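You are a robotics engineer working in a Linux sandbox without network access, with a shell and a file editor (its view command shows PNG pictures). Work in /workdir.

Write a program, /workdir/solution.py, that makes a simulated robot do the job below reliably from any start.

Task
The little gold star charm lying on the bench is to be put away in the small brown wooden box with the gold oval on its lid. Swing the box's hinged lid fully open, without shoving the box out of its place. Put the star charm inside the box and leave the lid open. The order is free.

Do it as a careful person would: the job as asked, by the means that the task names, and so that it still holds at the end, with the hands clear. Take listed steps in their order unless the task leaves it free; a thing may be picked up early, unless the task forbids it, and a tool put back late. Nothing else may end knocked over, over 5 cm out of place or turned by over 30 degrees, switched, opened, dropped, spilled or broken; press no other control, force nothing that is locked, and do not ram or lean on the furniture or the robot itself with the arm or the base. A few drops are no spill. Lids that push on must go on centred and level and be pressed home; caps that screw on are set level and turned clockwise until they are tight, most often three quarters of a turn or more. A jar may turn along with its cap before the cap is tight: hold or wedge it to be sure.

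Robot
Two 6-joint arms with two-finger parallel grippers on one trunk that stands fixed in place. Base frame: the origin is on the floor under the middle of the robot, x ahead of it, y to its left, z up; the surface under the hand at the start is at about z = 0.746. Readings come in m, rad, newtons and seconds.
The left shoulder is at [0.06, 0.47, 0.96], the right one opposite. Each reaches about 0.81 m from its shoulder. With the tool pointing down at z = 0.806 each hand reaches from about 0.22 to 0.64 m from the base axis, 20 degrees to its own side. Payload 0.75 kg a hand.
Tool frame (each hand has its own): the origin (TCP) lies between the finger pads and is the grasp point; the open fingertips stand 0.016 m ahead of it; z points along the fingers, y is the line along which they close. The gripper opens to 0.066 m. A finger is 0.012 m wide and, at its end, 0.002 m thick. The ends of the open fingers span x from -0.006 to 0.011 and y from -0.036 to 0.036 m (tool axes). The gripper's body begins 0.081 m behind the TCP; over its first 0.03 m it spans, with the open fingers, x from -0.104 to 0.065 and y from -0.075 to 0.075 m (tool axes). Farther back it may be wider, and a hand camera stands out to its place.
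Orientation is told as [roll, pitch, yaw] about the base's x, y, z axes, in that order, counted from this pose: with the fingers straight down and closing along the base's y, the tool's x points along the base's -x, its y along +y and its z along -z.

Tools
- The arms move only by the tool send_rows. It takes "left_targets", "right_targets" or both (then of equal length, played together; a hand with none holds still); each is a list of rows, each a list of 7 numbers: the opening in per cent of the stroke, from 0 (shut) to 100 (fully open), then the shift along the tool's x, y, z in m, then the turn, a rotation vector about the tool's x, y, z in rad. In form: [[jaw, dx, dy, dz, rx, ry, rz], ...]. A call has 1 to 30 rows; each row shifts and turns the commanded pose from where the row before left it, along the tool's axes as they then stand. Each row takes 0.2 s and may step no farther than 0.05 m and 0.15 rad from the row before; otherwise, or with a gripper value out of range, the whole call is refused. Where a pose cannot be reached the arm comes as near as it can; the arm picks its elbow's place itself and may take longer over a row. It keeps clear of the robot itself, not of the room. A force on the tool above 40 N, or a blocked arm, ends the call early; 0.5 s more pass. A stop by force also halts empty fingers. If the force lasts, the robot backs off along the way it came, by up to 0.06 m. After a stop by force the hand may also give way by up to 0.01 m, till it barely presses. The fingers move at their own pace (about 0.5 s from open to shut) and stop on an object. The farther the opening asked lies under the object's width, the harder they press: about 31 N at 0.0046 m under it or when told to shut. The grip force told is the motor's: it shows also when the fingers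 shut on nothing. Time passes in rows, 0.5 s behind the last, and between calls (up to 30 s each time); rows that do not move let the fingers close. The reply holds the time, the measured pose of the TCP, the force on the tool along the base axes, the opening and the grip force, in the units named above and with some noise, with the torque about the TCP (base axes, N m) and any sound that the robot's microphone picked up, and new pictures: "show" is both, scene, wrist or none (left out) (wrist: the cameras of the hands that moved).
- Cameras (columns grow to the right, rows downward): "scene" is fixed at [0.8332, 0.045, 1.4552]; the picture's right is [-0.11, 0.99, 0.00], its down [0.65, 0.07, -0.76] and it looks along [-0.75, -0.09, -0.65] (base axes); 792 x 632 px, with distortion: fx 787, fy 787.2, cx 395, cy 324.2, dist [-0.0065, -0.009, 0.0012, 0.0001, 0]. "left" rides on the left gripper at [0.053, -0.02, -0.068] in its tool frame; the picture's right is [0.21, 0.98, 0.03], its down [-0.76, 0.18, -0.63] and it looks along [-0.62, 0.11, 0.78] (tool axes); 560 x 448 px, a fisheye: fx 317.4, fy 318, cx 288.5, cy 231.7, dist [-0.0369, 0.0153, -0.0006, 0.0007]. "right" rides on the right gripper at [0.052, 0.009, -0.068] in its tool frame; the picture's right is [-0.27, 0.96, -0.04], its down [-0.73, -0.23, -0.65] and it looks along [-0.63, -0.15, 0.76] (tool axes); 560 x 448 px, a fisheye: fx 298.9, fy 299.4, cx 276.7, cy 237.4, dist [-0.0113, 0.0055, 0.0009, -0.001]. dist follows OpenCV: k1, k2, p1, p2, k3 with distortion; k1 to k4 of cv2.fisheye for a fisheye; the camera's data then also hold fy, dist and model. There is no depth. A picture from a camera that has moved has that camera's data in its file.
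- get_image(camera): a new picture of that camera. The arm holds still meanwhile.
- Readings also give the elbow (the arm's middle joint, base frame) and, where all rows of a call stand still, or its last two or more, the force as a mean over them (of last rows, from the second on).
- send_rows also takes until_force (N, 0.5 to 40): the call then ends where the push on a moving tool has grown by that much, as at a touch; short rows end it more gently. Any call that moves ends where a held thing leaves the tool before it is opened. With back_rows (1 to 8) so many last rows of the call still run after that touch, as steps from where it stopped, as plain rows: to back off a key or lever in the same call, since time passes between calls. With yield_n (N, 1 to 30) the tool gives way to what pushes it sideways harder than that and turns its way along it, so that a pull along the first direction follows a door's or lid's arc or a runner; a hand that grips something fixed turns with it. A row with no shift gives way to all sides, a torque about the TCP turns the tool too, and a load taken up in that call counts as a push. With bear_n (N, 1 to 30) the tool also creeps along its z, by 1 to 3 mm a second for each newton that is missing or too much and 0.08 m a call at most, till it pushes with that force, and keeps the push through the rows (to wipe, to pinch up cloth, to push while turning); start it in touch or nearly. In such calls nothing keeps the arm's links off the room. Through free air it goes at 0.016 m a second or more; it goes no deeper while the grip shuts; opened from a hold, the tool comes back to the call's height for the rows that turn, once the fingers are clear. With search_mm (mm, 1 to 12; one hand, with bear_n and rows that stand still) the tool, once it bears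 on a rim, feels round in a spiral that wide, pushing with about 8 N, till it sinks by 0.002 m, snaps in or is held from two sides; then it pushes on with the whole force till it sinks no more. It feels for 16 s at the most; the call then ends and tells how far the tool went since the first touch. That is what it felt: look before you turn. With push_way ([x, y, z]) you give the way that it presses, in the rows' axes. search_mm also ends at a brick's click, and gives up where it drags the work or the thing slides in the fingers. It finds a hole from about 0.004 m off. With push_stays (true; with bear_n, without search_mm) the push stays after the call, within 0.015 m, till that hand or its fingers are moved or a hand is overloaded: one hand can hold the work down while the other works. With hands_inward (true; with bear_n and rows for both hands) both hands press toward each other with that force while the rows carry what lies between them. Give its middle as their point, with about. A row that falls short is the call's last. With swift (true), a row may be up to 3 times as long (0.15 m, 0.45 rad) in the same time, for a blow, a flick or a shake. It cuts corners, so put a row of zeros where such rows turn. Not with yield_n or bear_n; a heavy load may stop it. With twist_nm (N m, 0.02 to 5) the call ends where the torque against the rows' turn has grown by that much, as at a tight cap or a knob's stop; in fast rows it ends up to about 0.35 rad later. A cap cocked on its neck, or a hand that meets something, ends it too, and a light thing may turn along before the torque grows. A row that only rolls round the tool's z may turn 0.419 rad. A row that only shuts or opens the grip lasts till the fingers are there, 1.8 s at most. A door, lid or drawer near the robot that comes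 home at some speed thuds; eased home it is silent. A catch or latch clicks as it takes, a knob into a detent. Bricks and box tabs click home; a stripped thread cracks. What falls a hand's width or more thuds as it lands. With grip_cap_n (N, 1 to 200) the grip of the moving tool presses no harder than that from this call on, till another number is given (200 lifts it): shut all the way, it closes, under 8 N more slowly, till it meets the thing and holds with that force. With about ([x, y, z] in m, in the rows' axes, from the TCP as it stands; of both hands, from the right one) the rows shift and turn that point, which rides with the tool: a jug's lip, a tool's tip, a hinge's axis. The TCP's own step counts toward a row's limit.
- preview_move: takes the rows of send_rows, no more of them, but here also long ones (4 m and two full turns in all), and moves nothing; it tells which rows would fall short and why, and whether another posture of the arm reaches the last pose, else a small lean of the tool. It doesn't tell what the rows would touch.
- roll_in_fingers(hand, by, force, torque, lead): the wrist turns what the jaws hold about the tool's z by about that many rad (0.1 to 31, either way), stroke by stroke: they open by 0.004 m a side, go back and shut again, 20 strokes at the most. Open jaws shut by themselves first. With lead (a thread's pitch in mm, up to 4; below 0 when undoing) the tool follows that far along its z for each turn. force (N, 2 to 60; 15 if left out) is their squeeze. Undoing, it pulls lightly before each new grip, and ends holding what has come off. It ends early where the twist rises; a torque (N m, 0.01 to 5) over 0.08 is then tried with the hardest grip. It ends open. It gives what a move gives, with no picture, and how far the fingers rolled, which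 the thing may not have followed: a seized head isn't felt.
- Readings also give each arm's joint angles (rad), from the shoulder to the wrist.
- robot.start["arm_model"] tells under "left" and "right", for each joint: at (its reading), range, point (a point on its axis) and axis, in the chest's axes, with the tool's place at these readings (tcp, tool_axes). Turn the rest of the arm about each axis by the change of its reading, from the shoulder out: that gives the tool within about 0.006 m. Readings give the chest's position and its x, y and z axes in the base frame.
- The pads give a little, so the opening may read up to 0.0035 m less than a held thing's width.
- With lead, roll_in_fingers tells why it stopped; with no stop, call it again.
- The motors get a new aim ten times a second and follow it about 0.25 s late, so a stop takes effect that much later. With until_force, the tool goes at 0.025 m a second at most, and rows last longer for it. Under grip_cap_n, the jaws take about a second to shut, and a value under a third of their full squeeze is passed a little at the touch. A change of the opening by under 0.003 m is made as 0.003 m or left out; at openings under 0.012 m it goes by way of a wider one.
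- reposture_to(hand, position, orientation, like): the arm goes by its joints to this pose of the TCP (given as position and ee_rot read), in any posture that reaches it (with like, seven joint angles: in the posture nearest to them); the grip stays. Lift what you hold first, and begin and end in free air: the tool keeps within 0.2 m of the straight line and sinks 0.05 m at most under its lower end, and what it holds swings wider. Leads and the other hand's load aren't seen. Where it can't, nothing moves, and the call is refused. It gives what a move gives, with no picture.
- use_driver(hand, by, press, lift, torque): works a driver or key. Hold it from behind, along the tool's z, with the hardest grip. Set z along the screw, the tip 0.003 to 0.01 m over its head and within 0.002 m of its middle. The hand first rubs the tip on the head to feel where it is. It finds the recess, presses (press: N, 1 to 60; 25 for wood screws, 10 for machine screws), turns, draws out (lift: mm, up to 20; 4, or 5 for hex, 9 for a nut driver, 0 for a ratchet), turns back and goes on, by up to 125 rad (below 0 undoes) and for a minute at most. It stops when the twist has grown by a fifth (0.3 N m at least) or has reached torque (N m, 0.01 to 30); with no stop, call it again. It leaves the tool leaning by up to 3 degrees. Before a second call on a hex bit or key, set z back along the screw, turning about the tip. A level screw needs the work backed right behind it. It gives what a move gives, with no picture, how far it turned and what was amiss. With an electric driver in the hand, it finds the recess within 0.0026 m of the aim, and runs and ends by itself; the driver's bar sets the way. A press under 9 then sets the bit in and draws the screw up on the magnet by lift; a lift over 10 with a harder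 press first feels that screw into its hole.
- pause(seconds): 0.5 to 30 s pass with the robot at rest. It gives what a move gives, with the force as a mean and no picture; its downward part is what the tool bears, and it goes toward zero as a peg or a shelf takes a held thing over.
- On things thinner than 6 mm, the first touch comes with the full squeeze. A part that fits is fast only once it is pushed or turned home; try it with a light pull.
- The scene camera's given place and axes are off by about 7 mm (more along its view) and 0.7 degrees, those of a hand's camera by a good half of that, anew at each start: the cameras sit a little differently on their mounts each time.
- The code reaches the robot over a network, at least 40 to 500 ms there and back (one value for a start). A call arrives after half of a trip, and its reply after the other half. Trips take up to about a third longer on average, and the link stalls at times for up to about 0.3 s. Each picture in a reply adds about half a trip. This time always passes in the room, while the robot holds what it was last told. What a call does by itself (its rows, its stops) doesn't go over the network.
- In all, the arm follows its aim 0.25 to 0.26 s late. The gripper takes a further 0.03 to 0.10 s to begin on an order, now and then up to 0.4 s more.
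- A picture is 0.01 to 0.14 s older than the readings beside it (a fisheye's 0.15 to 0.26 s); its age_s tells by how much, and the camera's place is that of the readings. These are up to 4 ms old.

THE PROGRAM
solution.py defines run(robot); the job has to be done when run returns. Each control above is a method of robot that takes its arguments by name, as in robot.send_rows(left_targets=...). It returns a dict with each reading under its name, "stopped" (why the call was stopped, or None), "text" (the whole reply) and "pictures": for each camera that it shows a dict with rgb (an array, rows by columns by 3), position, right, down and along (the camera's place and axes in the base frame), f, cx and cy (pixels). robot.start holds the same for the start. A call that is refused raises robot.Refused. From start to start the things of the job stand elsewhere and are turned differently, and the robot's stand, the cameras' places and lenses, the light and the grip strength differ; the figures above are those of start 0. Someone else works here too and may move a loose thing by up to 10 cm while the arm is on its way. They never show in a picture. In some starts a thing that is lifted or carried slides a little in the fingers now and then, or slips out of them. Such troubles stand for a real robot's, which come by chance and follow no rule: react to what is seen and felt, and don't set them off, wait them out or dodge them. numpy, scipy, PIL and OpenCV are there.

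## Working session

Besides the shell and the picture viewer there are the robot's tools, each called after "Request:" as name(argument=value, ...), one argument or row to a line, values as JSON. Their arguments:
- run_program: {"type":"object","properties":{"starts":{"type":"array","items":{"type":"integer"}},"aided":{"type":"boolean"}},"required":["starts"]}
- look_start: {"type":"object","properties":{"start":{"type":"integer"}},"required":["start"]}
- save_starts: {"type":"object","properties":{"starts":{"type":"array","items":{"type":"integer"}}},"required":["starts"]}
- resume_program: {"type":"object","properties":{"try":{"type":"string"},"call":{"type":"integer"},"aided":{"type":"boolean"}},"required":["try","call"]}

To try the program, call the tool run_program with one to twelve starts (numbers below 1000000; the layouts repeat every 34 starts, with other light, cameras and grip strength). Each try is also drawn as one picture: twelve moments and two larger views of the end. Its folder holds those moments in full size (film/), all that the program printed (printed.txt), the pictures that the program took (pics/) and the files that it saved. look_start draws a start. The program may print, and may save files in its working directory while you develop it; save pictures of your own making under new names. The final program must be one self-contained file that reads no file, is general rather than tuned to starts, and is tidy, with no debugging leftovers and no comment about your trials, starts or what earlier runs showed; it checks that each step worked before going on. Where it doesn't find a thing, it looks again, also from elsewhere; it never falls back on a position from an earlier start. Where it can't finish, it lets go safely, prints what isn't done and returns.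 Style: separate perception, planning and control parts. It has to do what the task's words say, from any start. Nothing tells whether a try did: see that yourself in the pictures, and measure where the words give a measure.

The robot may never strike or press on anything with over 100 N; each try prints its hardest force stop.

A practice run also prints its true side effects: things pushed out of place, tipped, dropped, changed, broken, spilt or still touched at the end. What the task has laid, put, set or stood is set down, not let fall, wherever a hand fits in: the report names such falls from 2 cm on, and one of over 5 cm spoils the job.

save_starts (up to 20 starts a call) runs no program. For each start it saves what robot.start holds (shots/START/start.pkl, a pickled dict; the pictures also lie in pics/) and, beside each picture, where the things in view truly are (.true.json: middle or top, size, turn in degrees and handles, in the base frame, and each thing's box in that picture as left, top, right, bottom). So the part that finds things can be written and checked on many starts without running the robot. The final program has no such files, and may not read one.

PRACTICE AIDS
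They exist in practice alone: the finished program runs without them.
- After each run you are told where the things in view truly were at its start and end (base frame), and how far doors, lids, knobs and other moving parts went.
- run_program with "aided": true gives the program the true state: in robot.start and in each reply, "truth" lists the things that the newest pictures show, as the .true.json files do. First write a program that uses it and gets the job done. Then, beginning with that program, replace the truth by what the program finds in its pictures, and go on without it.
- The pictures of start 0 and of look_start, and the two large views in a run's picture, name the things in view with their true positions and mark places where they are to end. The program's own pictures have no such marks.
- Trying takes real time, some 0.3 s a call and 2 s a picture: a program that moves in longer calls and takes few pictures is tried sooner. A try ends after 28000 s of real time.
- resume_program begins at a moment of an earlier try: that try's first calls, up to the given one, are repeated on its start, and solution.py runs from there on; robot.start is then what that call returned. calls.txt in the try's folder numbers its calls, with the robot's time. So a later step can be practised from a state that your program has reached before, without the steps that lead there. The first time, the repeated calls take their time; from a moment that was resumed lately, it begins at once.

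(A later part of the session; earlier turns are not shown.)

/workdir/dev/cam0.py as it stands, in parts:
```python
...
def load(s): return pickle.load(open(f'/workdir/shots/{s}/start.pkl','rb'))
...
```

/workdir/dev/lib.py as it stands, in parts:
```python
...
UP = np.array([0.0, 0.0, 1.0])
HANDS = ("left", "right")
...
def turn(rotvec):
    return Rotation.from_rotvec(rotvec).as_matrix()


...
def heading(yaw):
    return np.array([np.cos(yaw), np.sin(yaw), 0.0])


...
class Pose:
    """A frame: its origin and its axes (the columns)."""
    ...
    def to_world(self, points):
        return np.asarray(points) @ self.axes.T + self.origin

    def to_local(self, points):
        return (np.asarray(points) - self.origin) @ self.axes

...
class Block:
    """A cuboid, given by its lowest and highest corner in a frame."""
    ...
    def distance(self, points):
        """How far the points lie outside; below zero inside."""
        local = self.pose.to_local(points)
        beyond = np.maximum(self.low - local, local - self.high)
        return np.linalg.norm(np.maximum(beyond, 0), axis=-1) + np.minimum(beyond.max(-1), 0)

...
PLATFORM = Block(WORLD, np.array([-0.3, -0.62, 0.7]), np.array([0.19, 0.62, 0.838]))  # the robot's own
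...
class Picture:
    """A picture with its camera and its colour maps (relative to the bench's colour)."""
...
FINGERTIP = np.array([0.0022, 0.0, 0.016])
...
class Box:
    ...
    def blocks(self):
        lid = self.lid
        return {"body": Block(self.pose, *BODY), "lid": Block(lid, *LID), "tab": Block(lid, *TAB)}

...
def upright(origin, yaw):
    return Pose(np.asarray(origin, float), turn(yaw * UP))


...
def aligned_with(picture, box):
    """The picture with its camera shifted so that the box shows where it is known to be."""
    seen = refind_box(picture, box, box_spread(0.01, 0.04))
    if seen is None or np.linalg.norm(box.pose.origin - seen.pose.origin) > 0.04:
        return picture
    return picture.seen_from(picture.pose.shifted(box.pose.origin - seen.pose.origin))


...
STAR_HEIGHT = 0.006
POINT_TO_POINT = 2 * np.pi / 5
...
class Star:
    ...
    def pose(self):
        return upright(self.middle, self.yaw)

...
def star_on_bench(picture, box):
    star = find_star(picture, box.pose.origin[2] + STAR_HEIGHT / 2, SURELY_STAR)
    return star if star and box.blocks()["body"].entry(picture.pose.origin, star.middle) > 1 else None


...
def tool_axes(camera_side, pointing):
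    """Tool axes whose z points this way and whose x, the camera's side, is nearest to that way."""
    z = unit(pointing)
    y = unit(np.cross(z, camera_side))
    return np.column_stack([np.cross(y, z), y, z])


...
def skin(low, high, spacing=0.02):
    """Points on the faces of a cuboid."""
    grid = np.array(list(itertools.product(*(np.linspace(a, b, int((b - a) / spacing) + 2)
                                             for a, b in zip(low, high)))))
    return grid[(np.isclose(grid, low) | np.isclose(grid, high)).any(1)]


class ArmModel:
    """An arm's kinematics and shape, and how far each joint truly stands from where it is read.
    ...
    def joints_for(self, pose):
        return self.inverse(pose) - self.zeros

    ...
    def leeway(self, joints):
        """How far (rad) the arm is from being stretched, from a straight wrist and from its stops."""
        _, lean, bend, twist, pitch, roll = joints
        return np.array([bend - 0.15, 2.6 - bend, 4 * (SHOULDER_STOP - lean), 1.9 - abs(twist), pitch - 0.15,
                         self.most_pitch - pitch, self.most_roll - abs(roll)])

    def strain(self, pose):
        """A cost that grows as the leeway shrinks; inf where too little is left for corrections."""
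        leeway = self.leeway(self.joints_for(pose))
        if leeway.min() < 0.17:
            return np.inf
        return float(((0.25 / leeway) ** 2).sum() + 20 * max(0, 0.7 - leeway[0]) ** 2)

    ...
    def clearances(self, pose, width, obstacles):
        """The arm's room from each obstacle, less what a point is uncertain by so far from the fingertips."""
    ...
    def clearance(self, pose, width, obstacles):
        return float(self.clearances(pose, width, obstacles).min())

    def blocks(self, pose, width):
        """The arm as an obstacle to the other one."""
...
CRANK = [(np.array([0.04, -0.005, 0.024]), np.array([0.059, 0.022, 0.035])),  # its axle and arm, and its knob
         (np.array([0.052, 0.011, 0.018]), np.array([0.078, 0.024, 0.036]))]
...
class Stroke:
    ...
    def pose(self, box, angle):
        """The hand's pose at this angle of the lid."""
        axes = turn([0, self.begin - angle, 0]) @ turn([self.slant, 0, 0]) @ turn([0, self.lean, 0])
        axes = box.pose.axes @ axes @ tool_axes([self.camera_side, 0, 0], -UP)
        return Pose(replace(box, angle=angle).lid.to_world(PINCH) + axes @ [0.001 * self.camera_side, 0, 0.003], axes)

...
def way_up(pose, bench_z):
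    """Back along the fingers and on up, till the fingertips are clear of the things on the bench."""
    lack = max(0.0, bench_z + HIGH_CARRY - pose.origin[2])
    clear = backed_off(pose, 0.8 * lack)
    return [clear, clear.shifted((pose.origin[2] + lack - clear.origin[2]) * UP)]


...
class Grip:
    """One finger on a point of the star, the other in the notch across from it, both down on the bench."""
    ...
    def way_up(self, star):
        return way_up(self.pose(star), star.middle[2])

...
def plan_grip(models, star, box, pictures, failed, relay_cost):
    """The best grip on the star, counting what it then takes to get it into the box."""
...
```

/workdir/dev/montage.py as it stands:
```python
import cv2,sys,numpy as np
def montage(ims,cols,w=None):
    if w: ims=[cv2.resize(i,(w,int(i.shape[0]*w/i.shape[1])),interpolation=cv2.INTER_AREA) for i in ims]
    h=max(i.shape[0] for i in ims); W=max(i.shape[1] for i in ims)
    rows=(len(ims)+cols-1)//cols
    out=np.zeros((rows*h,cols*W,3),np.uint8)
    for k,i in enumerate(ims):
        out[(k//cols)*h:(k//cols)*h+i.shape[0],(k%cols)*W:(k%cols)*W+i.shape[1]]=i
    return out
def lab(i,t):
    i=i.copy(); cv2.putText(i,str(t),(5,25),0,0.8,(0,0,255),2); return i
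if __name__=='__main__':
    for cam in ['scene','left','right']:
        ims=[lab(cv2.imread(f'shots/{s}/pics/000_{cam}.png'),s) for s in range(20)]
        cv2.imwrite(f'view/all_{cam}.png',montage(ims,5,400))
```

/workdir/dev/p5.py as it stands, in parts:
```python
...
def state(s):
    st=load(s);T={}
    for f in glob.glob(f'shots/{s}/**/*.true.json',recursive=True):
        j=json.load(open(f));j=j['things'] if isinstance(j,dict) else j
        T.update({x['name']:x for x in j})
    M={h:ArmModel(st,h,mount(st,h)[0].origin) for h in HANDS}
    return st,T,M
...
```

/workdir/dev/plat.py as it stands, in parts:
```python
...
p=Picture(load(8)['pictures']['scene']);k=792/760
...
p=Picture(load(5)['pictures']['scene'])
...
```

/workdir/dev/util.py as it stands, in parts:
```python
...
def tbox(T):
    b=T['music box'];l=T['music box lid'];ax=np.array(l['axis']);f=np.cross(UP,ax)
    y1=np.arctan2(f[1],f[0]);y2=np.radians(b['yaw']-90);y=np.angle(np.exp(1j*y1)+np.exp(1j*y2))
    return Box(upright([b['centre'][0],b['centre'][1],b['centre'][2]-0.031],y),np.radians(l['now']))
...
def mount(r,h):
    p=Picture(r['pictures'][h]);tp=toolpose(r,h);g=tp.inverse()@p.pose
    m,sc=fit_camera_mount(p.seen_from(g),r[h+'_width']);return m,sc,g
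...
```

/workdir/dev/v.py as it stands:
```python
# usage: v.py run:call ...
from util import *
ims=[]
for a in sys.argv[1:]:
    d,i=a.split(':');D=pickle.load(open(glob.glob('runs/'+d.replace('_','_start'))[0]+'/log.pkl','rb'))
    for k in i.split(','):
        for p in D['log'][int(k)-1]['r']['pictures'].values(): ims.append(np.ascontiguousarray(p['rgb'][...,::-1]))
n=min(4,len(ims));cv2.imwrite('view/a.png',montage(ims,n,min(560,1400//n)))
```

```bash
cd /workdir && cat dev/util.py | head -60; grep -n "PLATFORM" src/*.py | head; ls dev | tr '\n' ' '; grep -n "^def \|^class " src/10_picture.py src/12_box.py src/13_star.py
```

```text
import sys,pickle,json,time,glob;sys.path.insert(0,'/workdir/dev')
import lib;from lib import *
from montage import *
from cam0 import load,truth
from exp_base import things
np.set_printoptions(suppress=True,linewidth=200,precision=2)
def tbox(T):
    b=T['music box'];l=T['music box lid'];ax=np.array(l['axis']);f=np.cross(UP,ax)
    y1=np.arctan2(f[1],f[0]);y2=np.radians(b['yaw']-90);y=np.angle(np.exp(1j*y1)+np.exp(1j*y2))
    return Box(upright([b['centre'][0],b['centre'][1],b['centre'][2]-0.031],y),np.radians(l['now']))
def cmp(b,t):
    return f"d {(b.pose.origin-t.pose.origin)*1e3} rot {np.degrees(rotvec_of(b.pose.axes@t.pose.axes.T))} lid {np.degrees(b.angle):.1f}/{np.degrees(t.angle):.1f} sc {b.score:.2f}"
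def draw(pic,rgb,edges,z=2,half=None,mid=None):
    im=cv2.resize(np.ascontiguousarray(rgb[...,::-1]),None,fx=z,fy=z,interpolation=cv2.INTER_CUBIC)
    uv=pic.project(edges.points if hasattr(edges,'points') else edges)
    for u in uv: cv2.circle(im,tuple(((u+.5)*z-.5).round().astype(int)),1,(0,255,0),-1)
    if half:
        m=(((uv.min(0)+uv.max(0))/2 if mid is None else mid)*z).astype(int);im=cv2.copyMakeBorder(im,half,half,half,half,0)[m[1]:m[1]+2*half,m[0]:m[0]+2*half]
    return im
def toolpose(r,h):
    return Pose(np.array(r[h+'_position']),Rotation.from_euler('xyz',r[h+'_ee_rot']).as_matrix()@np.diag([-1.,1,-1]))
def mount(r,h):
    p=Picture(r['pictures'][h]);tp=toolpose(r,h);g=tp.inverse()@p.pose
    m,sc=fit_camera_mount(p.seen_from(g),r[h+'_width']);return m,sc,g
def handpic(r,h,m):
    p=Picture(r['pictures'][h]);p.hidden=finger_mask(p.seen_from(m),r[h+'_width']);p.pose=toolpose(r,h)@m;return p
def filedata(f):
    j=json.load(open(f+'.json'));j['rgb']=cv2.imread(f+'.png')[...,::-1].copy();return j
def candidates(p,z,*a):
    stars=[];o=lib.fit_star
    def spy(*b):
        v=o(*b);stars.append((v,b[2]));return v
    lib.fit_star=spy;lib.find_star(p,z,0,*a);lib.fit_star=o
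    return sorted(stars,key=lambda v:-v[0].score)
def patch(data,p,m,r=.04,c=.0004): return np.ascontiguousarray(sample(data['rgb'],p.project(plane_grid(m[:2]-r,m[:2]+r,m[2],c)))[...,::-1])
src/10_picture.py:4:PLATFORM = Block(WORLD, np.array([-0.3, -0.62, 0.7]), np.array([0.19, 0.62, 0.838]))  # the robot's own
src/12_box.py:98:    return edges[picture.shows(picture.project(edges.points)) & (PLATFORM.entry(eye, edges.points) > 1)]
src/21_plan.py:11:    return [bench, PLATFORM]
src/21_plan.py:16:        return [UNSEEN_BENCH, PLATFORM]
src/21_plan.py:282:            no_room_to_press = 2 * crowding(model.clearance(pose, 0, [PLATFORM]), 0.06)  # the aim lies that far below
src/22_starplan.py:84:        solid = [PLATFORM, *box.blocks().values(), *(Block(box.pose, *part) for part in CRANK)]
a1.py arm1.py b1.py b2.py bd.py build.sh c1.py cal.py cam0.py ck.py col.py crank.py crops.py dims.py ds.py e1.py e10.py e11.py e12.py e13.py e14.py e15.py e2.py e3.py e4.py e5.py e6.py e7.py e8.py e9.py ed.py exp_base.py fb.py fitfinger.py fl.py fl2.py fr.py fs.py g1.py g2.py g3.py g4.py g5.py g6.py g7.py g8.py gl.py h1.py hack_first.py held.pkl hp.py ik0.py ik1.py ik2.py jb.py k.sh kin0.py kp.py la.py lb.py ld.py lib.py lib_old.py mk.sh montage.py o.sh p1.py p2.py p3.py p4.py p5.py place.npz plat.py q.py r1.py rt.py rt2.py s1.py s10.py s11.py s12.py s2.py s3.py s4.py s5.py s6.py s7.py s8.py s9.py show.sh sl.py sl2.py sl3.py sl4.py st.sh stars.pkl stiff.py sub.py sum.sh t1.py t2.py t3.py t4.py td.py th.py tips.py tq.py tq2.py tw.py util.py v.py wrap.py src/10_picture.py:9:class Picture:
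src/10_picture.py:111:def sample(image, pixels):
src/10_picture.py:118:def unproven(pictures, points):
src/10_picture.py:125:class Edges:
src/10_picture.py:154:def seek_edges(picture, edges, strength_of, reach):
src/10_picture.py:171:def robust_fit(misses_of, weights, state, spread, scale):
src/12_box.py:17:class Box:
src/12_box.py:54:def outline_edges(block, eye, rounding, spacing, kind):
src/12_box.py:75:def inlay_edges(lid, radii, count, kind):
src/12_box.py:84:def box_edges(picture, box):
src/12_box.py:101:def box_edge_strength(picture, box):
src/12_box.py:118:def fit_box(picture, guess, spread):
src/12_box.py:145:def wood_map(picture, shrink):
src/12_box.py:153:def slide_onto_wood(picture, wood, shrink, box, slack):
src/12_box.py:174:def best_box(picture, guesses, slack, spread, tries):
src/12_box.py:183:def brass_evidence(picture, box):
src/12_box.py:197:def right_way_round(picture, box, spread, trust=0.0):
src/12_box.py:206:def slit_depth(picture, box):
src/12_box.py:216:def box_spread(tilt, lid=0.25):
src/12_box.py:221:def upright(origin, yaw):
src/12_box.py:225:def on_bench(point):
src/12_box.py:229:def find_box(picture, spread, yaws, angles):
src/12_box.py:241:def discover_box(picture):
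src/12_box.py:250:def aligned_with(picture, box):
src/12_box.py:258:def refind_box(picture, box, spread):
src/13_star.py:10:class Star:
src/13_star.py:24:def star_outline(yaw=0.0):
src/13_star.py:28:def plane_grid(low, high, z, cell):
src/13_star.py:32:def gold_map(picture, grid, cell, mirroring):
src/13_star.py:43:def star_silhouette(view, yaw, size, cell, half):
src/13_star.py:52:def fit_star(picture, near, mirroring):
src/13_star.py:77:def find_star(picture, z, enough, low=BENCH_LOW, high=BENCH_HIGH):
src/13_star.py:90:def star_on_bench(picture, box):
src/13_star.py:95:def refind_star(picture, star):
src/13_star.py:104:def star_in_box(picture, box):
```

```bash
cd /workdir && cat > dev/r421.py <<'E'
from util import *
L=pickle.load(open('runs/061_start421/log.pkl','rb'));st=L['start']
M={h:ArmModel(st,h,mount(st,h)[0].origin) for h in HANDS}
box=Box(upright([.3858,-.0338,.7444],np.radians(-38.5)),np.radians(99.8))
r=L['log'][50];print(r['call'],r['kw'])
for i in (48,49,50):
    e=L['log'][i]
    h=e['kw']['camera'];p=Picture(e['r']['pictures'][h])
    if h!='scene': p.pose=Pose(*e['cam']);p.hidden=e['hidden']
    else: p=aligned_with(p,box)
    s=star_on_bench(p,box);print(h,s)
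    if s: star=s
for h,m in M.items():
  for c in range(10):
    for lean in np.linspace(-1.2,1.2,17):
        g=Grip(h,c,lean,.034);P=g.pose(star)
        lw=[m.leeway(m.joints_for(p)) for p in [P,*g.way_up(star)]]
        solid=[PLATFORM,*box.blocks().values()]
        cl=np.array([m.clearances(p,.034,solid) for p in [P,*g.way_up(star)]])
        if lw[0].min()>0.0 and cl[0].min()>-.012: print(h,c,round(lean,2),[(int(l.argmin()),round(l.min(),2)) for l in lw],(cl.min(0)*1e3).round(0),(cl.min(1)*1e3).round(0))
E
python dev/r421.py; cat dev/plat.py | head -40
```

```text
get_image {'camera': 'right'}
scene Star(middle=array([ 0.25, -0.08,  0.75]), yaw=np.float64(0.11707963267948965), score=np.float32(1.2510747))
from util import *
np.set_printoptions(precision=3)
p=Picture(load(8)['pictures']['scene']);k=792/760
for z in (0.80,0.833,0.85):
    print(z,[p.on_level(np.array(u)*k,z) for u in [(737,258),(0,322),(597,200),(215,95),(0,100)]])
print([p.on_level(np.array((723,293))*k,z) for z in (0.77,0.783,0.8)], p.on_level(np.array((100,362))*k,0.75))
p=Picture(load(5)['pictures']['scene'])
for z in (0.80,0.833,0.85):
    print(z,[p.on_level((np.array(u)-[760,0])*k,z) for u in [(1148,40),(1268,604),(1238,75)]])Traceback (most recent call last):
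  File "/workdir/dev/r421.py", line 11, in <module>
    s=star_on_bench(p,box);print(h,s)
  File "/workdir/dev/lib.py", line 707, in star_on_bench
    star = find_star(picture, box.pose.origin[2] + STAR_HEIGHT / 2, SURELY_STAR)
  File "/workdir/dev/lib.py", line 699, in find_star
    gold = gold_map(picture, grid, cell, mirroring)
  File "/workdir/dev/lib.py", line 656, in gold_map
    return np.clip(gold, -0.2, 1) * picture.shows(pixels)
                                    ~~~~~~~~~~~~~^^^^^^^^
  File "/workdir/dev/lib.py", line 215, in shows
    return self.inside(pixels) & (sample(self.hidden, pixels) < 0.5)
                                  ~~~~~~^^^^^^^^^^^^^^^^^^^^^
  File "/workdir/dev/lib.py", line 221, in sample
    values = cv2.remap(image, grid, None, cv2.INTER_LINEAR, borderMode=cv2.BORDER_REPLICATE)
cv2.error: OpenCV(4.12.0) :-1: error: (-5:Bad argument) in function 'remap'
> Overload resolution failed:
>  - src data type = bool is not supported
>  - Expected Ptr<cv::UMat> for argument 'src'
```

```bash
cd /workdir && sed -i "s/p.hidden=e\['hidden'\]/p.hidden=e['hidden'].astype(np.float32)/" dev/r421.py && python dev/r421.py
```

```text
get_image {'camera': 'right'}
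scene Star(middle=array([ 0.25, -0.08,  0.75]), yaw=np.float64(0.11707963267948965), score=np.float32(1.2510747))
left None
right None
left 0 -0.15 [(0, np.float64(0.71)), (0, np.float64(0.76)), (0, np.float64(0.73))] [-11.  18. -10.  10.] [-11.   3.   7.]
left 0 0.0 [(0, np.float64(0.43)), (0, np.float64(0.36)), (0, np.float64(0.32))] [ -5.  14. -11.  20.] [-11.   4.  15.]
left 1 0.0 [(0, np.float64(0.43)), (0, np.float64(0.36)), (0, np.float64(0.32))] [-12.  12.  -8.  27.] [-12.  15.  20.]
left 4 0.0 [(0, np.float64(0.5)), (0, np.float64(0.43)), (0, np.float64(0.39))] [-8. 17. -8.  0.] [-8. 19. 28.]
left 5 0.0 [(6, np.float64(0.14)), (6, np.float64(0.14)), (6, np.float64(0.14))] [ -5.  19. -12.  16.] [-12.  -2.  10.]
left 5 0.15 [(6, np.float64(0.17)), (6, np.float64(0.17)), (6, np.float64(0.17))] [-12.  24. -10.   9.] [-12.  10.  12.]
left 6 0.0 [(6, np.float64(0.33)), (6, np.float64(0.33)), (6, np.float64(0.33))] [-11.  15. -10.  27.] [-11.   9.  19.]
left 7 0.0 [(0, np.float64(0.49)), (0, np.float64(0.43)), (0, np.float64(0.39))] [-4.  9. -5. 23.] [-5. 12. 23.]
left 8 -0.15 [(0, np.float64(0.46)), (0, np.float64(0.41)), (0, np.float64(0.36))] [  2.  -2. -12.  11.] [-12.  -6.  15.]
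left 9 -0.15 [(0, np.float64(0.65)), (0, np.float64(0.67)), (0, np.float64(0.64))] [ -7.  18. -10.  22.] [-10.  10.  18.]
right 0 -0.15 [(6, np.float64(0.4)), (6, np.float64(0.4)), (6, np.float64(0.41))] [-11.  18. -10.  10.] [-11.   3.   7.]
right 0 0.0 [(6, np.float64(0.49)), (6, np.float64(0.49)), (6, np.float64(0.49))] [ -5.  14. -11.  20.] [-11.   4.  15.]
right 0 0.15 [(4, np.float64(0.47)), (6, np.float64(0.62)), (6, np.float64(0.61))] [-12.  15.  -8.  37.] [-12.  16.  28.]
right 1 0.0 [(4, np.float64(0.64)), (4, np.float64(0.85)), (4, np.float64(0.91))] [-5. 12. -8. 27.] [-8. 15. 20.]
right 1 0.15 [(4, np.float64(0.58)), (4, np.float64(0.78)), (4, np.float64(0.84))] [ -2.  11. -10.  27.] [-10.   9.  19.]
right 1 0.3 [(4, np.float64(0.56)), (4, np.float64(0.75)), (4, np.float64(0.81))] [  3.  10. -11.  26.] [-11.  11.  21.]
right 1 0.45 [(4, np.float64(0.59)), (4, np.float64(0.76)), (4, np.float64(0.83))] [  5.   2. -11.  32.] [-11.  27.  31.]
right 1 0.6 [(4, np.float64(0.65)), (4, np.float64(0.81)), (4, np.float64(0.88))] [ 12. -10.  -7.  45.] [-10.  30.  43.]
right 1 0.75 [(4, np.float64(0.75)), (4, np.float64(0.9)), (1, np.float64(0.95))] [ 21. -10.   6.  60.] [-10.  37.  52.]
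right 1 0.9 [(3, np.float64(0.73)), (3, np.float64(0.89)), (3, np.float64(0.93))] [ 30. -10.  14.  74.] [-10.  31.  57.]
right 1 1.05 [(3, np.float64(0.65)), (3, np.float64(0.81)), (3, np.float64(0.84))] [ 39. -11.  22.  88.] [-11.  34.  57.]
right 1 1.2 [(3, np.float64(0.58)), (3, np.float64(0.75)), (5, np.float64(0.76))] [ 45. -11.  28.  98.] [-11.  31.  52.]
right 2 0.0 [(4, np.float64(0.66)), (4, np.float64(0.86)), (4, np.float64(0.92))] [-10.  27.  -8.  19.] [-10.   9.  16.]
right 4 0.0 [(4, np.float64(0.66)), (4, np.float64(0.86)), (4, np.float64(0.92))] [-9. 17. -8.  0.] [-9. 19. 28.]
right 5 -0.15 [(4, np.float64(0.47)), (4, np.float64(0.67)), (4, np.float64(0.73))] [-11.  16. -11.  33.] [-11.  13.  22.]
right 5 0.0 [(4, np.float64(0.66)), (4, np.float64(0.86)), (4, np.float64(0.92))] [ -5.  19. -12.  16.] [-12.  -2.  10.]
right 5 0.15 [(4, np.float64(0.85)), (5, np.float64(0.98)), (5, np.float64(0.93))] [-12.  24. -10.   9.] [-12.  10.  12.]
right 6 -1.2 [(6, np.float64(0.4)), (6, np.float64(0.45)), (6, np.float64(0.57))] [ 45. -10.  23.  92.] [-10.  33.  57.]
right 6 -1.05 [(6, np.float64(0.47)), (6, np.float64(0.54)), (6, np.float64(0.66))] [ 37. -11.  16.  84.] [-11.  32.  62.]
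right 6 -0.9 [(6, np.float64(0.58)), (6, np.float64(0.65)), (6, np.float64(0.76))] [ 28. -11.  10.  70.] [-11.  32.  57.]
right 6 -0.75 [(6, np.float64(0.72)), (6, np.float64(0.8)), (6, np.float64(0.89))] [ 19. -10.   2.  56.] [-10.  40.  51.]
right 6 -0.6 [(4, np.float64(0.65)), (4, np.float64(0.81)), (4, np.float64(0.88))] [ 11.  -7. -11.  41.] [-11.  35.  40.]
right 6 -0.45 [(4, np.float64(0.59)), (4, np.float64(0.76)), (4, np.float64(0.83))] [  6.   4. -10.  30.] [-10.  19.  27.]
right 6 -0.3 [(4, np.float64(0.56)), (4, np.float64(0.75)), (4, np.float64(0.81))] [  2.  10. -12.  26.] [-12.  10.  21.]
right 6 -0.15 [(4, np.float64(0.58)), (4, np.float64(0.78)), (4, np.float64(0.84))] [ -4.  11. -11.  27.] [-11.  15.  22.]
right 6 0.0 [(4, np.float64(0.65)), (4, np.float64(0.85)), (4, np.float64(0.91))] [-11.  15. -10.  27.] [-11.   9.  19.]
right 7 0.0 [(4, np.float64(0.65)), (4, np.float64(0.86)), (4, np.float64(0.91))] [-4. 19. -5. 23.] [-5. 19. 23.]
right 8 -0.15 [(6, np.float64(0.49)), (6, np.float64(0.5)), (6, np.float64(0.51))] [ 2. -5. -9. 28.] [-9.  0. 16.]
right 8 0.0 [(6, np.float64(0.6)), (6, np.float64(0.6)), (6, np.float64(0.6))] [ -5.   7. -11.  45.] [-11.   3.  22.]
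```

```bash
cd /workdir && ls runs/061_start421/pics | tail -8; python dev/v.py 061_421:49,51; grep -n "STAR_\|POINT_TO" src/13_star.py | head -8; cat src/11_fingers.py | head -30; grep -l "not in sight\|not where it was\|no room for" runs/0[4-6]*/out.txt | wc -l;  ls -d runs/0[4-6]*/ | wc -l
```

```text
068_right.json
068_right.png
069_scene.json
069_scene.png
070_left.json
070_left.png
071_right.json
071_right.png
3:STAR_RADII = np.array([0.0142, 0.007])  # to its points and to its notches
4:STAR_HEIGHT = 0.006
5:POINT_TO_POINT = 2 * np.pi / 5
21:        return replace(self, yaw=self.yaw + POINT_TO_POINT * np.round((other.yaw - self.yaw) / POINT_TO_POINT))
25:    return np.array([STAR_RADII[k % 2] * heading(yaw + k * POINT_TO_POINT / 2) for k in range(10)])
46:    for height in np.linspace(-0.4, 0.4, 7) * STAR_HEIGHT:
70:    rough = sorted((match(yaw, 1.0) for yaw in np.arange(8) * POINT_TO_POINT / 8), key=lambda star: star.score)
91:    star = find_star(picture, box.pose.origin[2] + STAR_HEIGHT / 2, SURELY_STAR)
# ---- the fingers, in the tool frame; y counts from the pad outward

FINGERTIP = np.array([0.0022, 0.0, 0.016])
FINGER_END = np.array([[0.0072, 0.0021, 0.016], [0.0072, 0.0001, 0.016],
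                       [-0.0027, 0.0001, 0.016], [-0.0027, 0.0021, 0.016]])
FINGER_FLARE = np.array([[0.197, 0.437, -1], [0.197, 0.1, -1], [-0.356, 0.1, -1], [-0.356, 0.437, -1]])


def finger_section(width, side, back):
    """The four corners of a finger's cross-section so far behind its end."""
    return (FINGER_END + back * FINGER_FLARE + [0, width / 2, 0]) * [1, side, 1]


def finger_edges(width):
    parts = []
    for side in (-1, 1):
        end, rear = finger_section(width, side, 0), finger_section(width, side, 0.03)
        for a, b, count, outward in ((rear[0], end[0], 16, [1.0, 0, 0]), (end[1], end[2], 8, [0, -side, 0.0]),
                                     (end[2], rear[2], 16, [0, -side, 0.0])):
            parts.append(Edges.of(a + np.linspace(0.1, 0.9, count)[:, None] * (b - a), unit(b - a), outward, "finger"))
    return Edges.join(parts)


def fit_camera_mount(picture, width):
    """Where a hand camera truly sits, from how it sees the fingers; the picture is in the tool frame.

    Gives the camera's pose and the share of the fingers' outline that agrees with it.
    """
    edges, given = finger_edges(width), picture.pose

36
124
```

View /workdir/view/a.png

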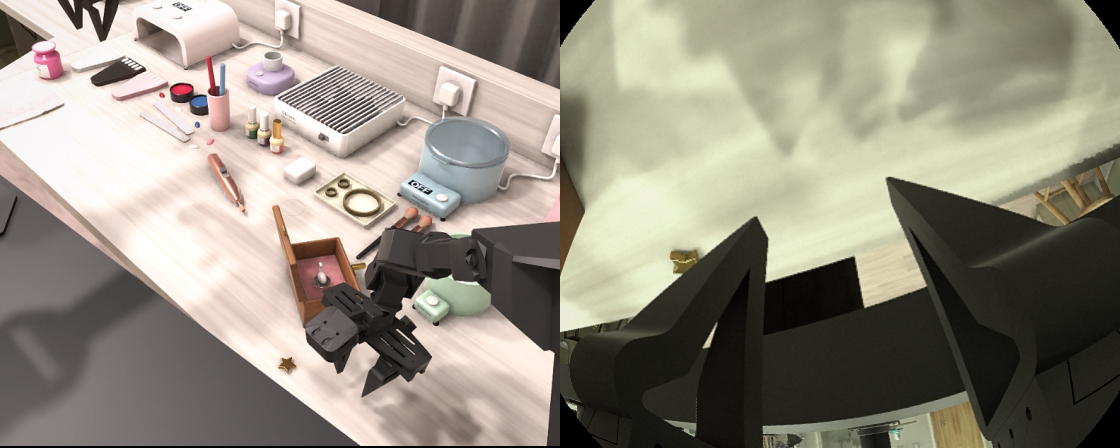

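```bash
cd /workdir && nproc && cat > dev/mc.py <<'E'
from util import *
from multiprocessing import Pool
from p5 import state
def gpose(star,corner,lean,skew,tilt):
    yaw = star.yaw + corner * POINT_TO_POINT / 2+skew
    axes = turn(yaw * UP) @ turn([0,tilt,0]) @ tool_axes([0, 1, 0], -UP) @ turn([0, lean, 0])
    lowest_edge, toward_point = 0.005 * np.tanh(2.5 * axes[2, 0]), 0.002 * (-1) ** corner
    return Pose(star.middle - STAR_HEIGHT / 2 * UP + axes @ [lowest_edge, toward_point, 0], axes)
def ok(M,star,box,leans,skews,tilts,slack=0):
    solid=[PLATFORM,*box.blocks().values(),*(Block(box.pose,*p) for p in CRANK)]
    for t,k,l,c,m in itertools.product(tilts,skews,sorted(leans,key=abs),range(10),M.values()):
        P=gpose(star,c,l,k,t)
        if m.clearance(P,.034,solid)<0.003-slack: continue
        ps=[P,*way_up(P,star.middle[2])]
        if all(np.isfinite(m.strain(p)) for p in ps) and min(m.clearance(p,.034,solid) for p in ps[1:])>=0.003-slack: return True
    return False
def one(s):
    st,T,M=state(s);box=tbox(T).opened;c=np.array(T['star charm']['centre']);rng=np.random.default_rng(s);out=[]
    while len(out)<24:
        d=rng.uniform(.04,.1)*heading(rng.uniform(0,7));p=c+d
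        if p[0]<0.225 or box.blocks()['body'].distance(p)<0.025: continue
        star=Star(p,rng.uniform(0,7));L=np.linspace(-.6,.9,11)
        a=ok(M,star,box,L,[0],[0])
        r=[a]+([True]*5 if a else [ok(M,star,box,L,[0],[0],.005),ok(M,star,box,np.linspace(-1.05,1.2,16),[0],[0]),ok(M,star,box,L,[-.2,.2],[0]),ok(M,star,box,L,[0],[-.12,.12]),ok(M,star,box,np.linspace(-1.05,1.2,16),[0,-.2,.2],[0,-.12,.12])])
        out.append([s,*p[:2],*box.pose.to_local(p)[:2],*r])
    return out
if __name__=='__main__':
  with Pool(4) as P: R=np.array(sum(P.map(one,range(34)),[]),float)
  print(len(R),'base slack leans skew tilt all',(1-R[:,5:]).sum(0));np.set_printoptions(precision=3);print(R[R[:,5]==0]);np.save('dev/mc.npy',R)
E
time OMP_NUM_THREADS=1 python dev/mc.py
cat > dev/mv.py <<'E'
import re,glob,numpy as np
n=0
for f in sorted(glob.glob('runs/0[4-6]*/out.txt')):
    prev=None;held=False;n+=1;pb=None
    for l in open(f):
        if 'k pick_star' in l: held=True
        m=re.search(r'star \[([-\d., ]+)\]',l);b=re.search(r' box \[([-\d.]+, [-\d., ]+)\]',l)
        if m and ',' in m[1]:
            p=np.array(eval(m[1]))
            if prev is not None and not held and np.linalg.norm(p-prev)>.02 and abs(p[2]-prev[2])<.004: print(f[5:-8],'star',prev,p,round(np.linalg.norm(p-prev),3))
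            prev=p
        if b:
            p=np.array(eval(b[1]))
            if pb is not None and np.linalg.norm(p-pb)>.02: print(f[5:-8],'box',pb,p,round(np.linalg.norm(p-pb),3))
            pb=p
print(n)
E
python dev/mv.py
```

```text
2
816 base slack leans skew tilt all [13.  8.  6.  8.  7.  2.]
[[ 4.     0.245 -0.074 -0.088 -0.058  0.     0.     0.     0.     0.     1.   ]
 [ 4.     0.227 -0.107 -0.101 -0.094  0.     1.     1.     0.     1.     1.   ]
 [11.     0.241 -0.163 -0.118  0.009  0.     1.     1.     1.     1.     1.   ]
 [11.     0.25  -0.162 -0.113  0.002  0.     1.     1.     1.     1.     1.   ]
 [11.     0.239 -0.113 -0.075  0.034  0.     0.     0.     0.     0.     1.   ]
 [11.     0.276 -0.139 -0.081 -0.011  0.     0.     1.     1.     1.     1.   ]
 [14.     0.312 -0.021 -0.093  0.062  0.     0.     0.     0.     0.     0.   ]
 [14.     0.265 -0.006 -0.117  0.105  0.     1.     0.     1.     1.     1.   ]
 [14.     0.392 -0.074 -0.073 -0.032  0.     0.     1.     0.     0.     1.   ]
 [14.     0.333 -0.044 -0.094  0.03   0.     0.     0.     0.     0.     1.   ]
 [14.     0.356 -0.066 -0.093 -0.001  0.     1.     1.     1.     1.     1.   ]
 [14.     0.375 -0.061 -0.076 -0.011  0.     0.     1.     0.     0.     1.   ]
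 [19.     0.229  0.11  -0.025  0.086  0.     0.     0.     0.     0.     0.   ]]
040_start16 star [ 0.467 -0.082  0.753] [ 0.413 -0.017  0.753] 0.085
040_start9 star [ 0.324 -0.109  0.758] [ 0.378 -0.086  0.758] 0.059
041_start12 star [ 0.314 -0.077  0.746] [ 0.392 -0.073  0.746] 0.078
041_start41 star [ 0.418 -0.145  0.75 ] [ 0.308 -0.188  0.75 ] 0.118
046_start56 star [ 0.29  -0.295  0.757] [ 0.26  -0.371  0.757] 0.082
050_start90 star [ 0.29  -0.295  0.757] [ 0.343 -0.221  0.757] 0.091
050_start91 star [ 0.412 -0.101  0.752] [ 0.365 -0.021  0.752] 0.093
052_start33 star [0.408 0.026 0.747] [ 0.415 -0.034  0.747] 0.06
053_start31 star [0.305 0.035 0.743] [0.367 0.088 0.743] 0.082
053_start67 star [0.408 0.026 0.747] [0.414 0.113 0.747] 0.087
054_start137 star [ 0.398 -0.161  0.757] [ 0.431 -0.11   0.758] 0.061
054_start137 star [ 0.431 -0.11   0.758] [ 0.451 -0.079  0.757] 0.037
054_start138 star [ 0.335 -0.085  0.754] [ 0.251 -0.092  0.754] 0.084
054_start139 star [ 0.348 -0.269  0.757] [ 0.305 -0.198  0.757] 0.083
054_start146 star [ 0.377 -0.09   0.757] [ 0.384 -0.001  0.757] 0.089
054_start150 box [ 0.426 -0.002  0.774] [ 0.386 -0.048  0.79 ] 0.063
054_start151 star [ 0.338 -0.234  0.762] [ 0.274 -0.281  0.762] 0.079
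058_start142 star [ 0.424 -0.153  0.75 ] [ 0.399 -0.199  0.75 ] 0.052
058_start159 star [ 0.412 -0.101  0.752] [ 0.435 -0.048  0.752] 0.058
059_start116 star [ 0.314 -0.091  0.746] [ 0.278 -0.143  0.746] 0.063
060_start409 star [ 0.398 -0.161  0.757] [ 0.394 -0.086  0.757] 0.075
060_start412 star [ 0.276 -0.157  0.751] [ 0.22  -0.229  0.751] 0.091
060_start414 star [ 0.424 -0.153  0.75 ] [ 0.455 -0.076  0.75 ] 0.083
060_start418 star [ 0.377 -0.09   0.757] [ 0.329 -0.13   0.757] 0.062
061_start421 star [ 0.265 -0.168  0.752] [ 0.248 -0.074  0.752] 0.096
061_start425 star [ 0.322 -0.056  0.751] [ 0.367 -0.118  0.751] 0.077
061_start428 star [ 0.314 -0.177  0.757] [ 0.263 -0.177  0.757] 0.051
061_start429 star [ 0.318 -0.192  0.758] [ 0.254 -0.137  0.758] 0.084
107
real	0m23.817s
user	0m46.176s
sys	0m0.403s
```

```bash
cd /workdir && cat > dev/q1.py <<'E'
from util import *
from p5 import state
st,T,M=state(0);m=M['right']
for l in np.linspace(-1.2,1.2,17):
    P=Grip('right',0,l,.034).pose(Star(np.array([0,0,.003]),0.))
    print(round(l,2),[round(1e3*P.to_world(skin(*p)-FINGERTIP)[:,2].min()) for p in m.parts],P.axes[2,0].round(2))
E
python dev/q1.py; grep -ho "plan_grip.*lean=np.float64([-0-9.]*)" runs/05[5-9]*/out.txt runs/06*/out.txt | sed 's/.*(//;s/)//' | xargs printf "%.2f\n" | sort -n | uniq -c; sed -n 60,124p src/10_picture.py
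```

```text
-1.2 [6, 71, 25, -34] -0.93
-1.05 [20, 82, 46, -20] -0.87
-0.9 [35, 91, 66, -7] -0.78
-0.75 [48, 98, 84, 7] -0.68
-0.6 [61, 103, 100, 20] -0.56
-0.45 [72, 106, 114, 34] -0.43
-0.3 [81, 106, 126, 46] -0.3
-0.15 [89, 104, 135, 57] -0.15
0.0 [95, 100, 141, 68] 0.0
0.15 [88, 83, 134, 71] 0.15
0.3 [80, 64, 125, 74] 0.3
0.45 [70, 44, 113, 75] 0.43
0.6 [58, 23, 98, 74] 0.56
0.75 [45, 2, 81, 72] 0.68
0.9 [31, -20, 62, 68] 0.78
1.05 [17, -41, 42, 62] 0.87
1.2 [2, -61, 21, 55] 0.93
      2 -0.90
      7 -0.60
     13 -0.45
     10 -0.30
     25 -0.15
      7 0.00
      8 0.15
      4 0.30
      1 0.45
      1 0.60
      3 0.75
    def outline_of(self, block):
        corners = block.corners()
        return cv2.convexHull(self.project((corners[:, None] + corners[None]).reshape(-1, 3) / 2).astype(np.float32))

    def _distort(self, x, y):
        if self.fisheye:
            r2 = x * x + y * y
            gain = 1 + r2 * np.polyval(self.dist[3::-1], r2)
            return np.stack([x * gain, y * gain], -1)
        k1, k2, p1, p2, k3 = self.dist
        r2 = np.minimum(x * x + y * y, 1.0)
        gain = 1 + r2 * (k1 + r2 * (k2 + r2 * k3))
        return np.stack([x * gain + 2 * p1 * x * y + p2 * (r2 + 2 * x * x),
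                         y * gain + 2 * p2 * x * y + p1 * (r2 + 2 * y * y)], -1)

    def project(self, points):
        x, y, z = np.moveaxis(self.pose.to_local(points), -1, 0)
        if self.fisheye:
            r = np.hypot(x, y) + 1e-12
            scale = np.arctan2(r, z) / r
        else:
            scale = 1 / np.maximum(z, 1e-3)
        return self._distort(x * scale, y * scale) * self.focal + self.centre

    def ray(self, pixel):
        wanted = (np.asarray(pixel, float) - self.centre) / self.focal
        xy = wanted.copy()
        for _ in range(8):
            xy += wanted - self._distort(*xy)
        r = np.linalg.norm(xy) + 1e-12
        way = np.r_[xy * np.sin(r) / r, np.cos(r)] if self.fisheye else np.r_[xy, 1.0]
        return self.pose.axes @ unit(way)

    def on_level(self, pixel, z):
        """The point at height z that shows at this pixel."""
        ray = self.ray(pixel)
        return self.pose.origin + ray * (z - self.pose.origin[2]) / min(ray[2], -1e-3)

    def pixels_per_metre(self, point):
        return self.focal[0] / np.linalg.norm(point - self.pose.origin)

    def inside(self, pixels):
        ok = ((pixels >= 3) & (pixels <= self.size - 4)).all(-1)
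        if self.fisheye:
            ok &= np.linalg.norm(pixels - self.centre, axis=-1) < 0.52 * self.size[0]
        return ok

    def shows(self, pixels):
        return self.inside(pixels) & (sample(self.hidden, pixels) < 0.5)


def sample(image, pixels):
    """Interpolated values of an image at an array of pixels."""
    grid = np.asarray(pixels, np.float32).reshape(-1, pixels.shape[-2], 2)
    values = cv2.remap(image, grid, None, cv2.INTER_LINEAR, borderMode=cv2.BORDER_REPLICATE)
    return values.reshape(pixels.shape[:-1] + image.shape[2:])


def unproven(pictures, points):
    """The share of the points that no picture shows to lie in free air, with bare bench behind them."""
    pixels = [picture.project(points) for picture in pictures]
    return 1 - np.max([sample(p.bare, at) * p.shows(at) for p, at in zip(pictures, pixels)], axis=0).mean()


@dataclass
```

```bash
cd /workdir && grep -c "plan_grip.*lean=np.float64(0.7[45]" runs/05[5-9]*/out.txt runs/06*/out.txt | grep -v ':0'; for f in $(grep -l "plan_grip.*lean=np.float64(0.7[45]" runs/05[5-9]*/out.txt runs/06*/out.txt); do echo $f; grep -A22 "plan_grip.*lean=np.float64(0.7[45]" $f | grep -v limber | sed 's/ lid .* star/ star/' | cut -c1-170; done | head -70
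```

```text
runs/058_start155/out.txt:1
runs/060_start414/out.txt:1
runs/061_start427/out.txt:1
runs/058_start155/out.txt
   k plan_grip 120 Grip(hand='right', corner=9, lean=np.float64(0.7499999999999999), opening=0.044) cpu4
121 r travel<travel<home_in at [281.4  -3.7 820.1] miss [-0.8 -0.7 -0.1] w 44.5 F [3. 2. 6.]  star [0.266, 0.054, 0.755] t0
   k refind_star 126 [264.4  49.8 754.2] d [ 0.4 -2.3] -2 1.02 
127 r glide<settle<<lambda> at [266.7  34.5 776.1] miss [-1.1  1.5 -0.2] w 44.5 F [ -8. -13.   6.]  star [0.266, 0.054, 0.755] t0
   k refind_star 128 [264.1  51.5 754.2] d [-0.3  1.7] 2 1.10 
129 r glide<settle<touch_down at [260.4  54.6 762.3] miss [-0.6  0.5 -0. ] w 44.5 F [-10. -15.   6.]  star [0.266, 0.054, 0.755] t0
130 r glide<touch_down<stand_astride_star at [260.1  54.3 756.9] miss [-1.   0.3  0.6] w 44.5 F [ -9. -12.   6.]  star [0.266, 0.054, 0.755] t0
131 r glide<touch_down<stand_astride_star at [260.8  55.  754.8] miss [-0.2  1.1  2.5] w 44.9 F [ -7. -14.  10.]  star [0.266, 0.054, 0.755] t0
132 r glide<touch_down<stand_astride_star at [261.5  55.2 754.9] miss [0.5 1.3 6.6] w 45.2 F [ -9. -17.  16.]  star [0.266, 0.054, 0.755] t0
   !! 133 None [('every row is in reach', '')] None
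134 r _ease_to<relax<touch_down at [261.3  55.2 755. ]  w 44.5 F [-1.  0. -2.]  star [0.266, 0.054, 0.755] t0
   k refind_star 135 [263.8  51.8 754.8] d [-0.3  0.3] 0 1.29 
136 r set_jaws<pick_star<g at [261.1  55.  754.7]  w 24.2 F [-1.  0.  0.]  star [0.265, 0.054, 0.755] t0
   k pick_star 136 w 24.2 cpu5
   k plan_relay 136 Star(middle=array([ 0.3, -0. ,  0.8]), yaw=np.float64(1.5707963267948966), score=0.0) cpu10
137 r glide<carry<travel at [298.2 -47.7 778.1] miss [-2.1  0.9 -1.9] w 24.2 F [16. 15. -8.]  star [0.304, -0.047, 0.778] t0
runs/060_start414/out.txt
   k plan_grip 128 Grip(hand='left', corner=6, lean=np.float64(0.7499999999999999), opening=0.044) cpu4
129 r travel<travel<park at [ 368.1 -442.3 1040.7] miss [-1.9 -2.2  0.6] w 44.1 F [14.  2.  4.]  star [0.455, -0.076, 0.75] t0
131 l travel<travel<home_in at [406.1 -64.3 815.6] miss [-0.9 -1.6 -2.2] w 43.9 F [-8. 18.  5.]  star [0.455, -0.076, 0.75] t0
   k refind_star 136 [463.7 -76.3 751.8] d [1.  2.4] 0 1.37 
137 l glide<settle<<lambda> at [446.4 -71.6 774.7] miss [-0.5  1.3  0.8] w 43.9 F [-11.  20.   6.]  star [0.455, -0.076, 0.75] t0
   k refind_star 138 [464.  -76.6 751.8] d [ 0.3 -0.3] 0 1.39 
139 l glide<settle<touch_down at [466.8 -79.8 759.8] miss [ 0.2 -0.3 -0.2] w 43.9 F [-12.  24.   7.]  star [0.455, -0.076, 0.75] t0
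140 l glide<touch_down<stand_astride_star at [467.5 -79.4 756.3] miss [0.9 0.2 2.3] w 43.9 F [-7. 16.  6.]  star [0.455, -0.076, 0.75] t0
141 l glide<touch_down<stand_astride_star at [467.9 -81.  755.2] miss [ 1.3 -1.5  5.2] w 44.1 F [-9. 16.  9.]  star [0.455, -0.076, 0.75] t0
142 l glide<touch_down<stand_astride_star at [468.8 -82.5 755.1] miss [ 2.1 -3.   9.1] w 44.3 F [-13.  25.  12.]  star [0.455, -0.076, 0.75] t0
143 l glide<touch_down<stand_astride_star at [469.8 -84.3 755.3] miss [ 3.2 -4.9 13.2] w 44.3 F [-13.  24.  13.]  star [0.455, -0.076, 0.75] t0
   !! 144 None [('every row is in reach', '')] None
145 l _ease_to<relax<touch_down at [469.6 -84.4 755.2]  w 43.9 F [-6. 10. -0.]  star [0.455, -0.076, 0.75] t0
   k refind_star 146 [463.  -76.3 755. ] d [-1.   0.3] 0 1.35 
147 l glide<stand_astride_star<pick_star at [469.6 -83.3 764.1] miss [-0.   1.1 -3. ] w 43.9 F [ 11. -18. -12.]  star [0.455, -0.076, 0.75] t0
148 l glide<settle<touch_down at [462.6 -75.5 761.8] miss [-0.9  0.4 -1.3] w 43.9 F [ 13. -26. -10.]  star [0.455, -0.076, 0.75] t0
149 l glide<settle<touch_down at [464.2 -79.1 767.6] miss [ 0.6 -3.2  4.4] w 43.9 F [  5. -13.  -8.]  star [0.455, -0.076, 0.75] t0
150 l glide<settle<touch_down at [463.1 -76.4 763.1] miss [-0.4 -0.5 -0.1] w 43.9 F [ 12. -25. -11.]  star [0.455, -0.076, 0.75] t0
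151 l glide<touch_down<stand_astride_star at [463.8 -76.8 757.7] miss [ 0.2 -0.9  0.5] w 43.9 F [-11.  19.   7.]  star [0.455, -0.076, 0.75] t0
runs/061_start427/out.txt
   k plan_grip 125 Grip(hand='right', corner=9, lean=np.float64(0.7499999999999999), opening=0.044) cpu4
127 l travel<travel<park at [ 368.9  440.1 1041.2] miss [-1.1 -0.   1.3] w 65.8 F [14. -2.  6.] 
128 r travel<travel<home_in at [282.9   2.  817.5] miss [-0.7  0.3 -1.1] w 44.1 F [ -8. -13.   5.]  star [0.266, 0.054, 0.755] t0
   k refind_star 133 [263.7  51.  752.6] d [-1.7 -5.7] 0 1.10 
134 r glide<settle<<lambda> at [269.2  34.5 774.9] miss [1.5 0.2 0.2] w 44.1 F [ -8. -13.   6.]  star [0.266, 0.054, 0.755] t0
   k refind_star 135 [264.1  51.3 752.6] d [0.4 0.3] 0 1.14 
136 r glide<settle<touch_down at [261.7  53.6 759.8] miss [ 0.7 -0.2 -1. ] w 44.1 F [ -8. -14.   8.]  star [0.266, 0.054, 0.755] t0
137 r glide<touch_down<stand_astride_star at [261.8  54.3 756. ] miss [0.8 0.5 1.3] w 44.1 F [ -8. -14.   8.]  star [0.266, 0.054, 0.755] t0
138 r glide<touch_down<stand_astride_star at [260.9  55.1 753.1] miss [-0.1  1.3  2.3] w 44.2 F [2. 0. 7.]  star [0.266, 0.054, 0.755] t0
139 r glide<touch_down<stand_astride_star at [261.2  55.3 752.9] miss [0.2 1.5 6.2] w 44.7 F [ -5. -10.  14.]  star [0.266, 0.054, 0.755] t0
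140 r glide<touch_down<stand_astride_star at [262.3  57.5 753.1] miss [ 1.2  3.8 10.4] w 44.5 F [ -4. -14.  15.]  star [0.266, 0.054, 0.755] t0
   !! 141 None [('every row is in reach', '')] None
142 r _ease_to<relax<touch_down at [262.1  57.3 753. ]  w 44.1 F [-3. -4.  1.]  star [0.266, 0.054, 0.755] t0
   k refind_star 143 [263.1  51.6 752.8] d [-1.   0.3] 0 1.31 
144 r set_jaws<pick_star<g at [260.7  57.1 753.2]  w 24.5 F [-1. -3.  0.]  star [0.266, 0.055, 0.755] t0
   k pick_star 144 w 24.5 cpu4
   k plan_relay 144 Star(middle=array([ 0.3, -0. ,  0.8]), yaw=np.float64(1.5707963267948966), score=0.0) cpu13
145 r glide<carry<travel at [301.8 -47.8 779.1] miss [1.5 0.9 0.7] w 24.5 F [5. 4. 5.]  star [0.31, -0.047, 0.78] t1
```

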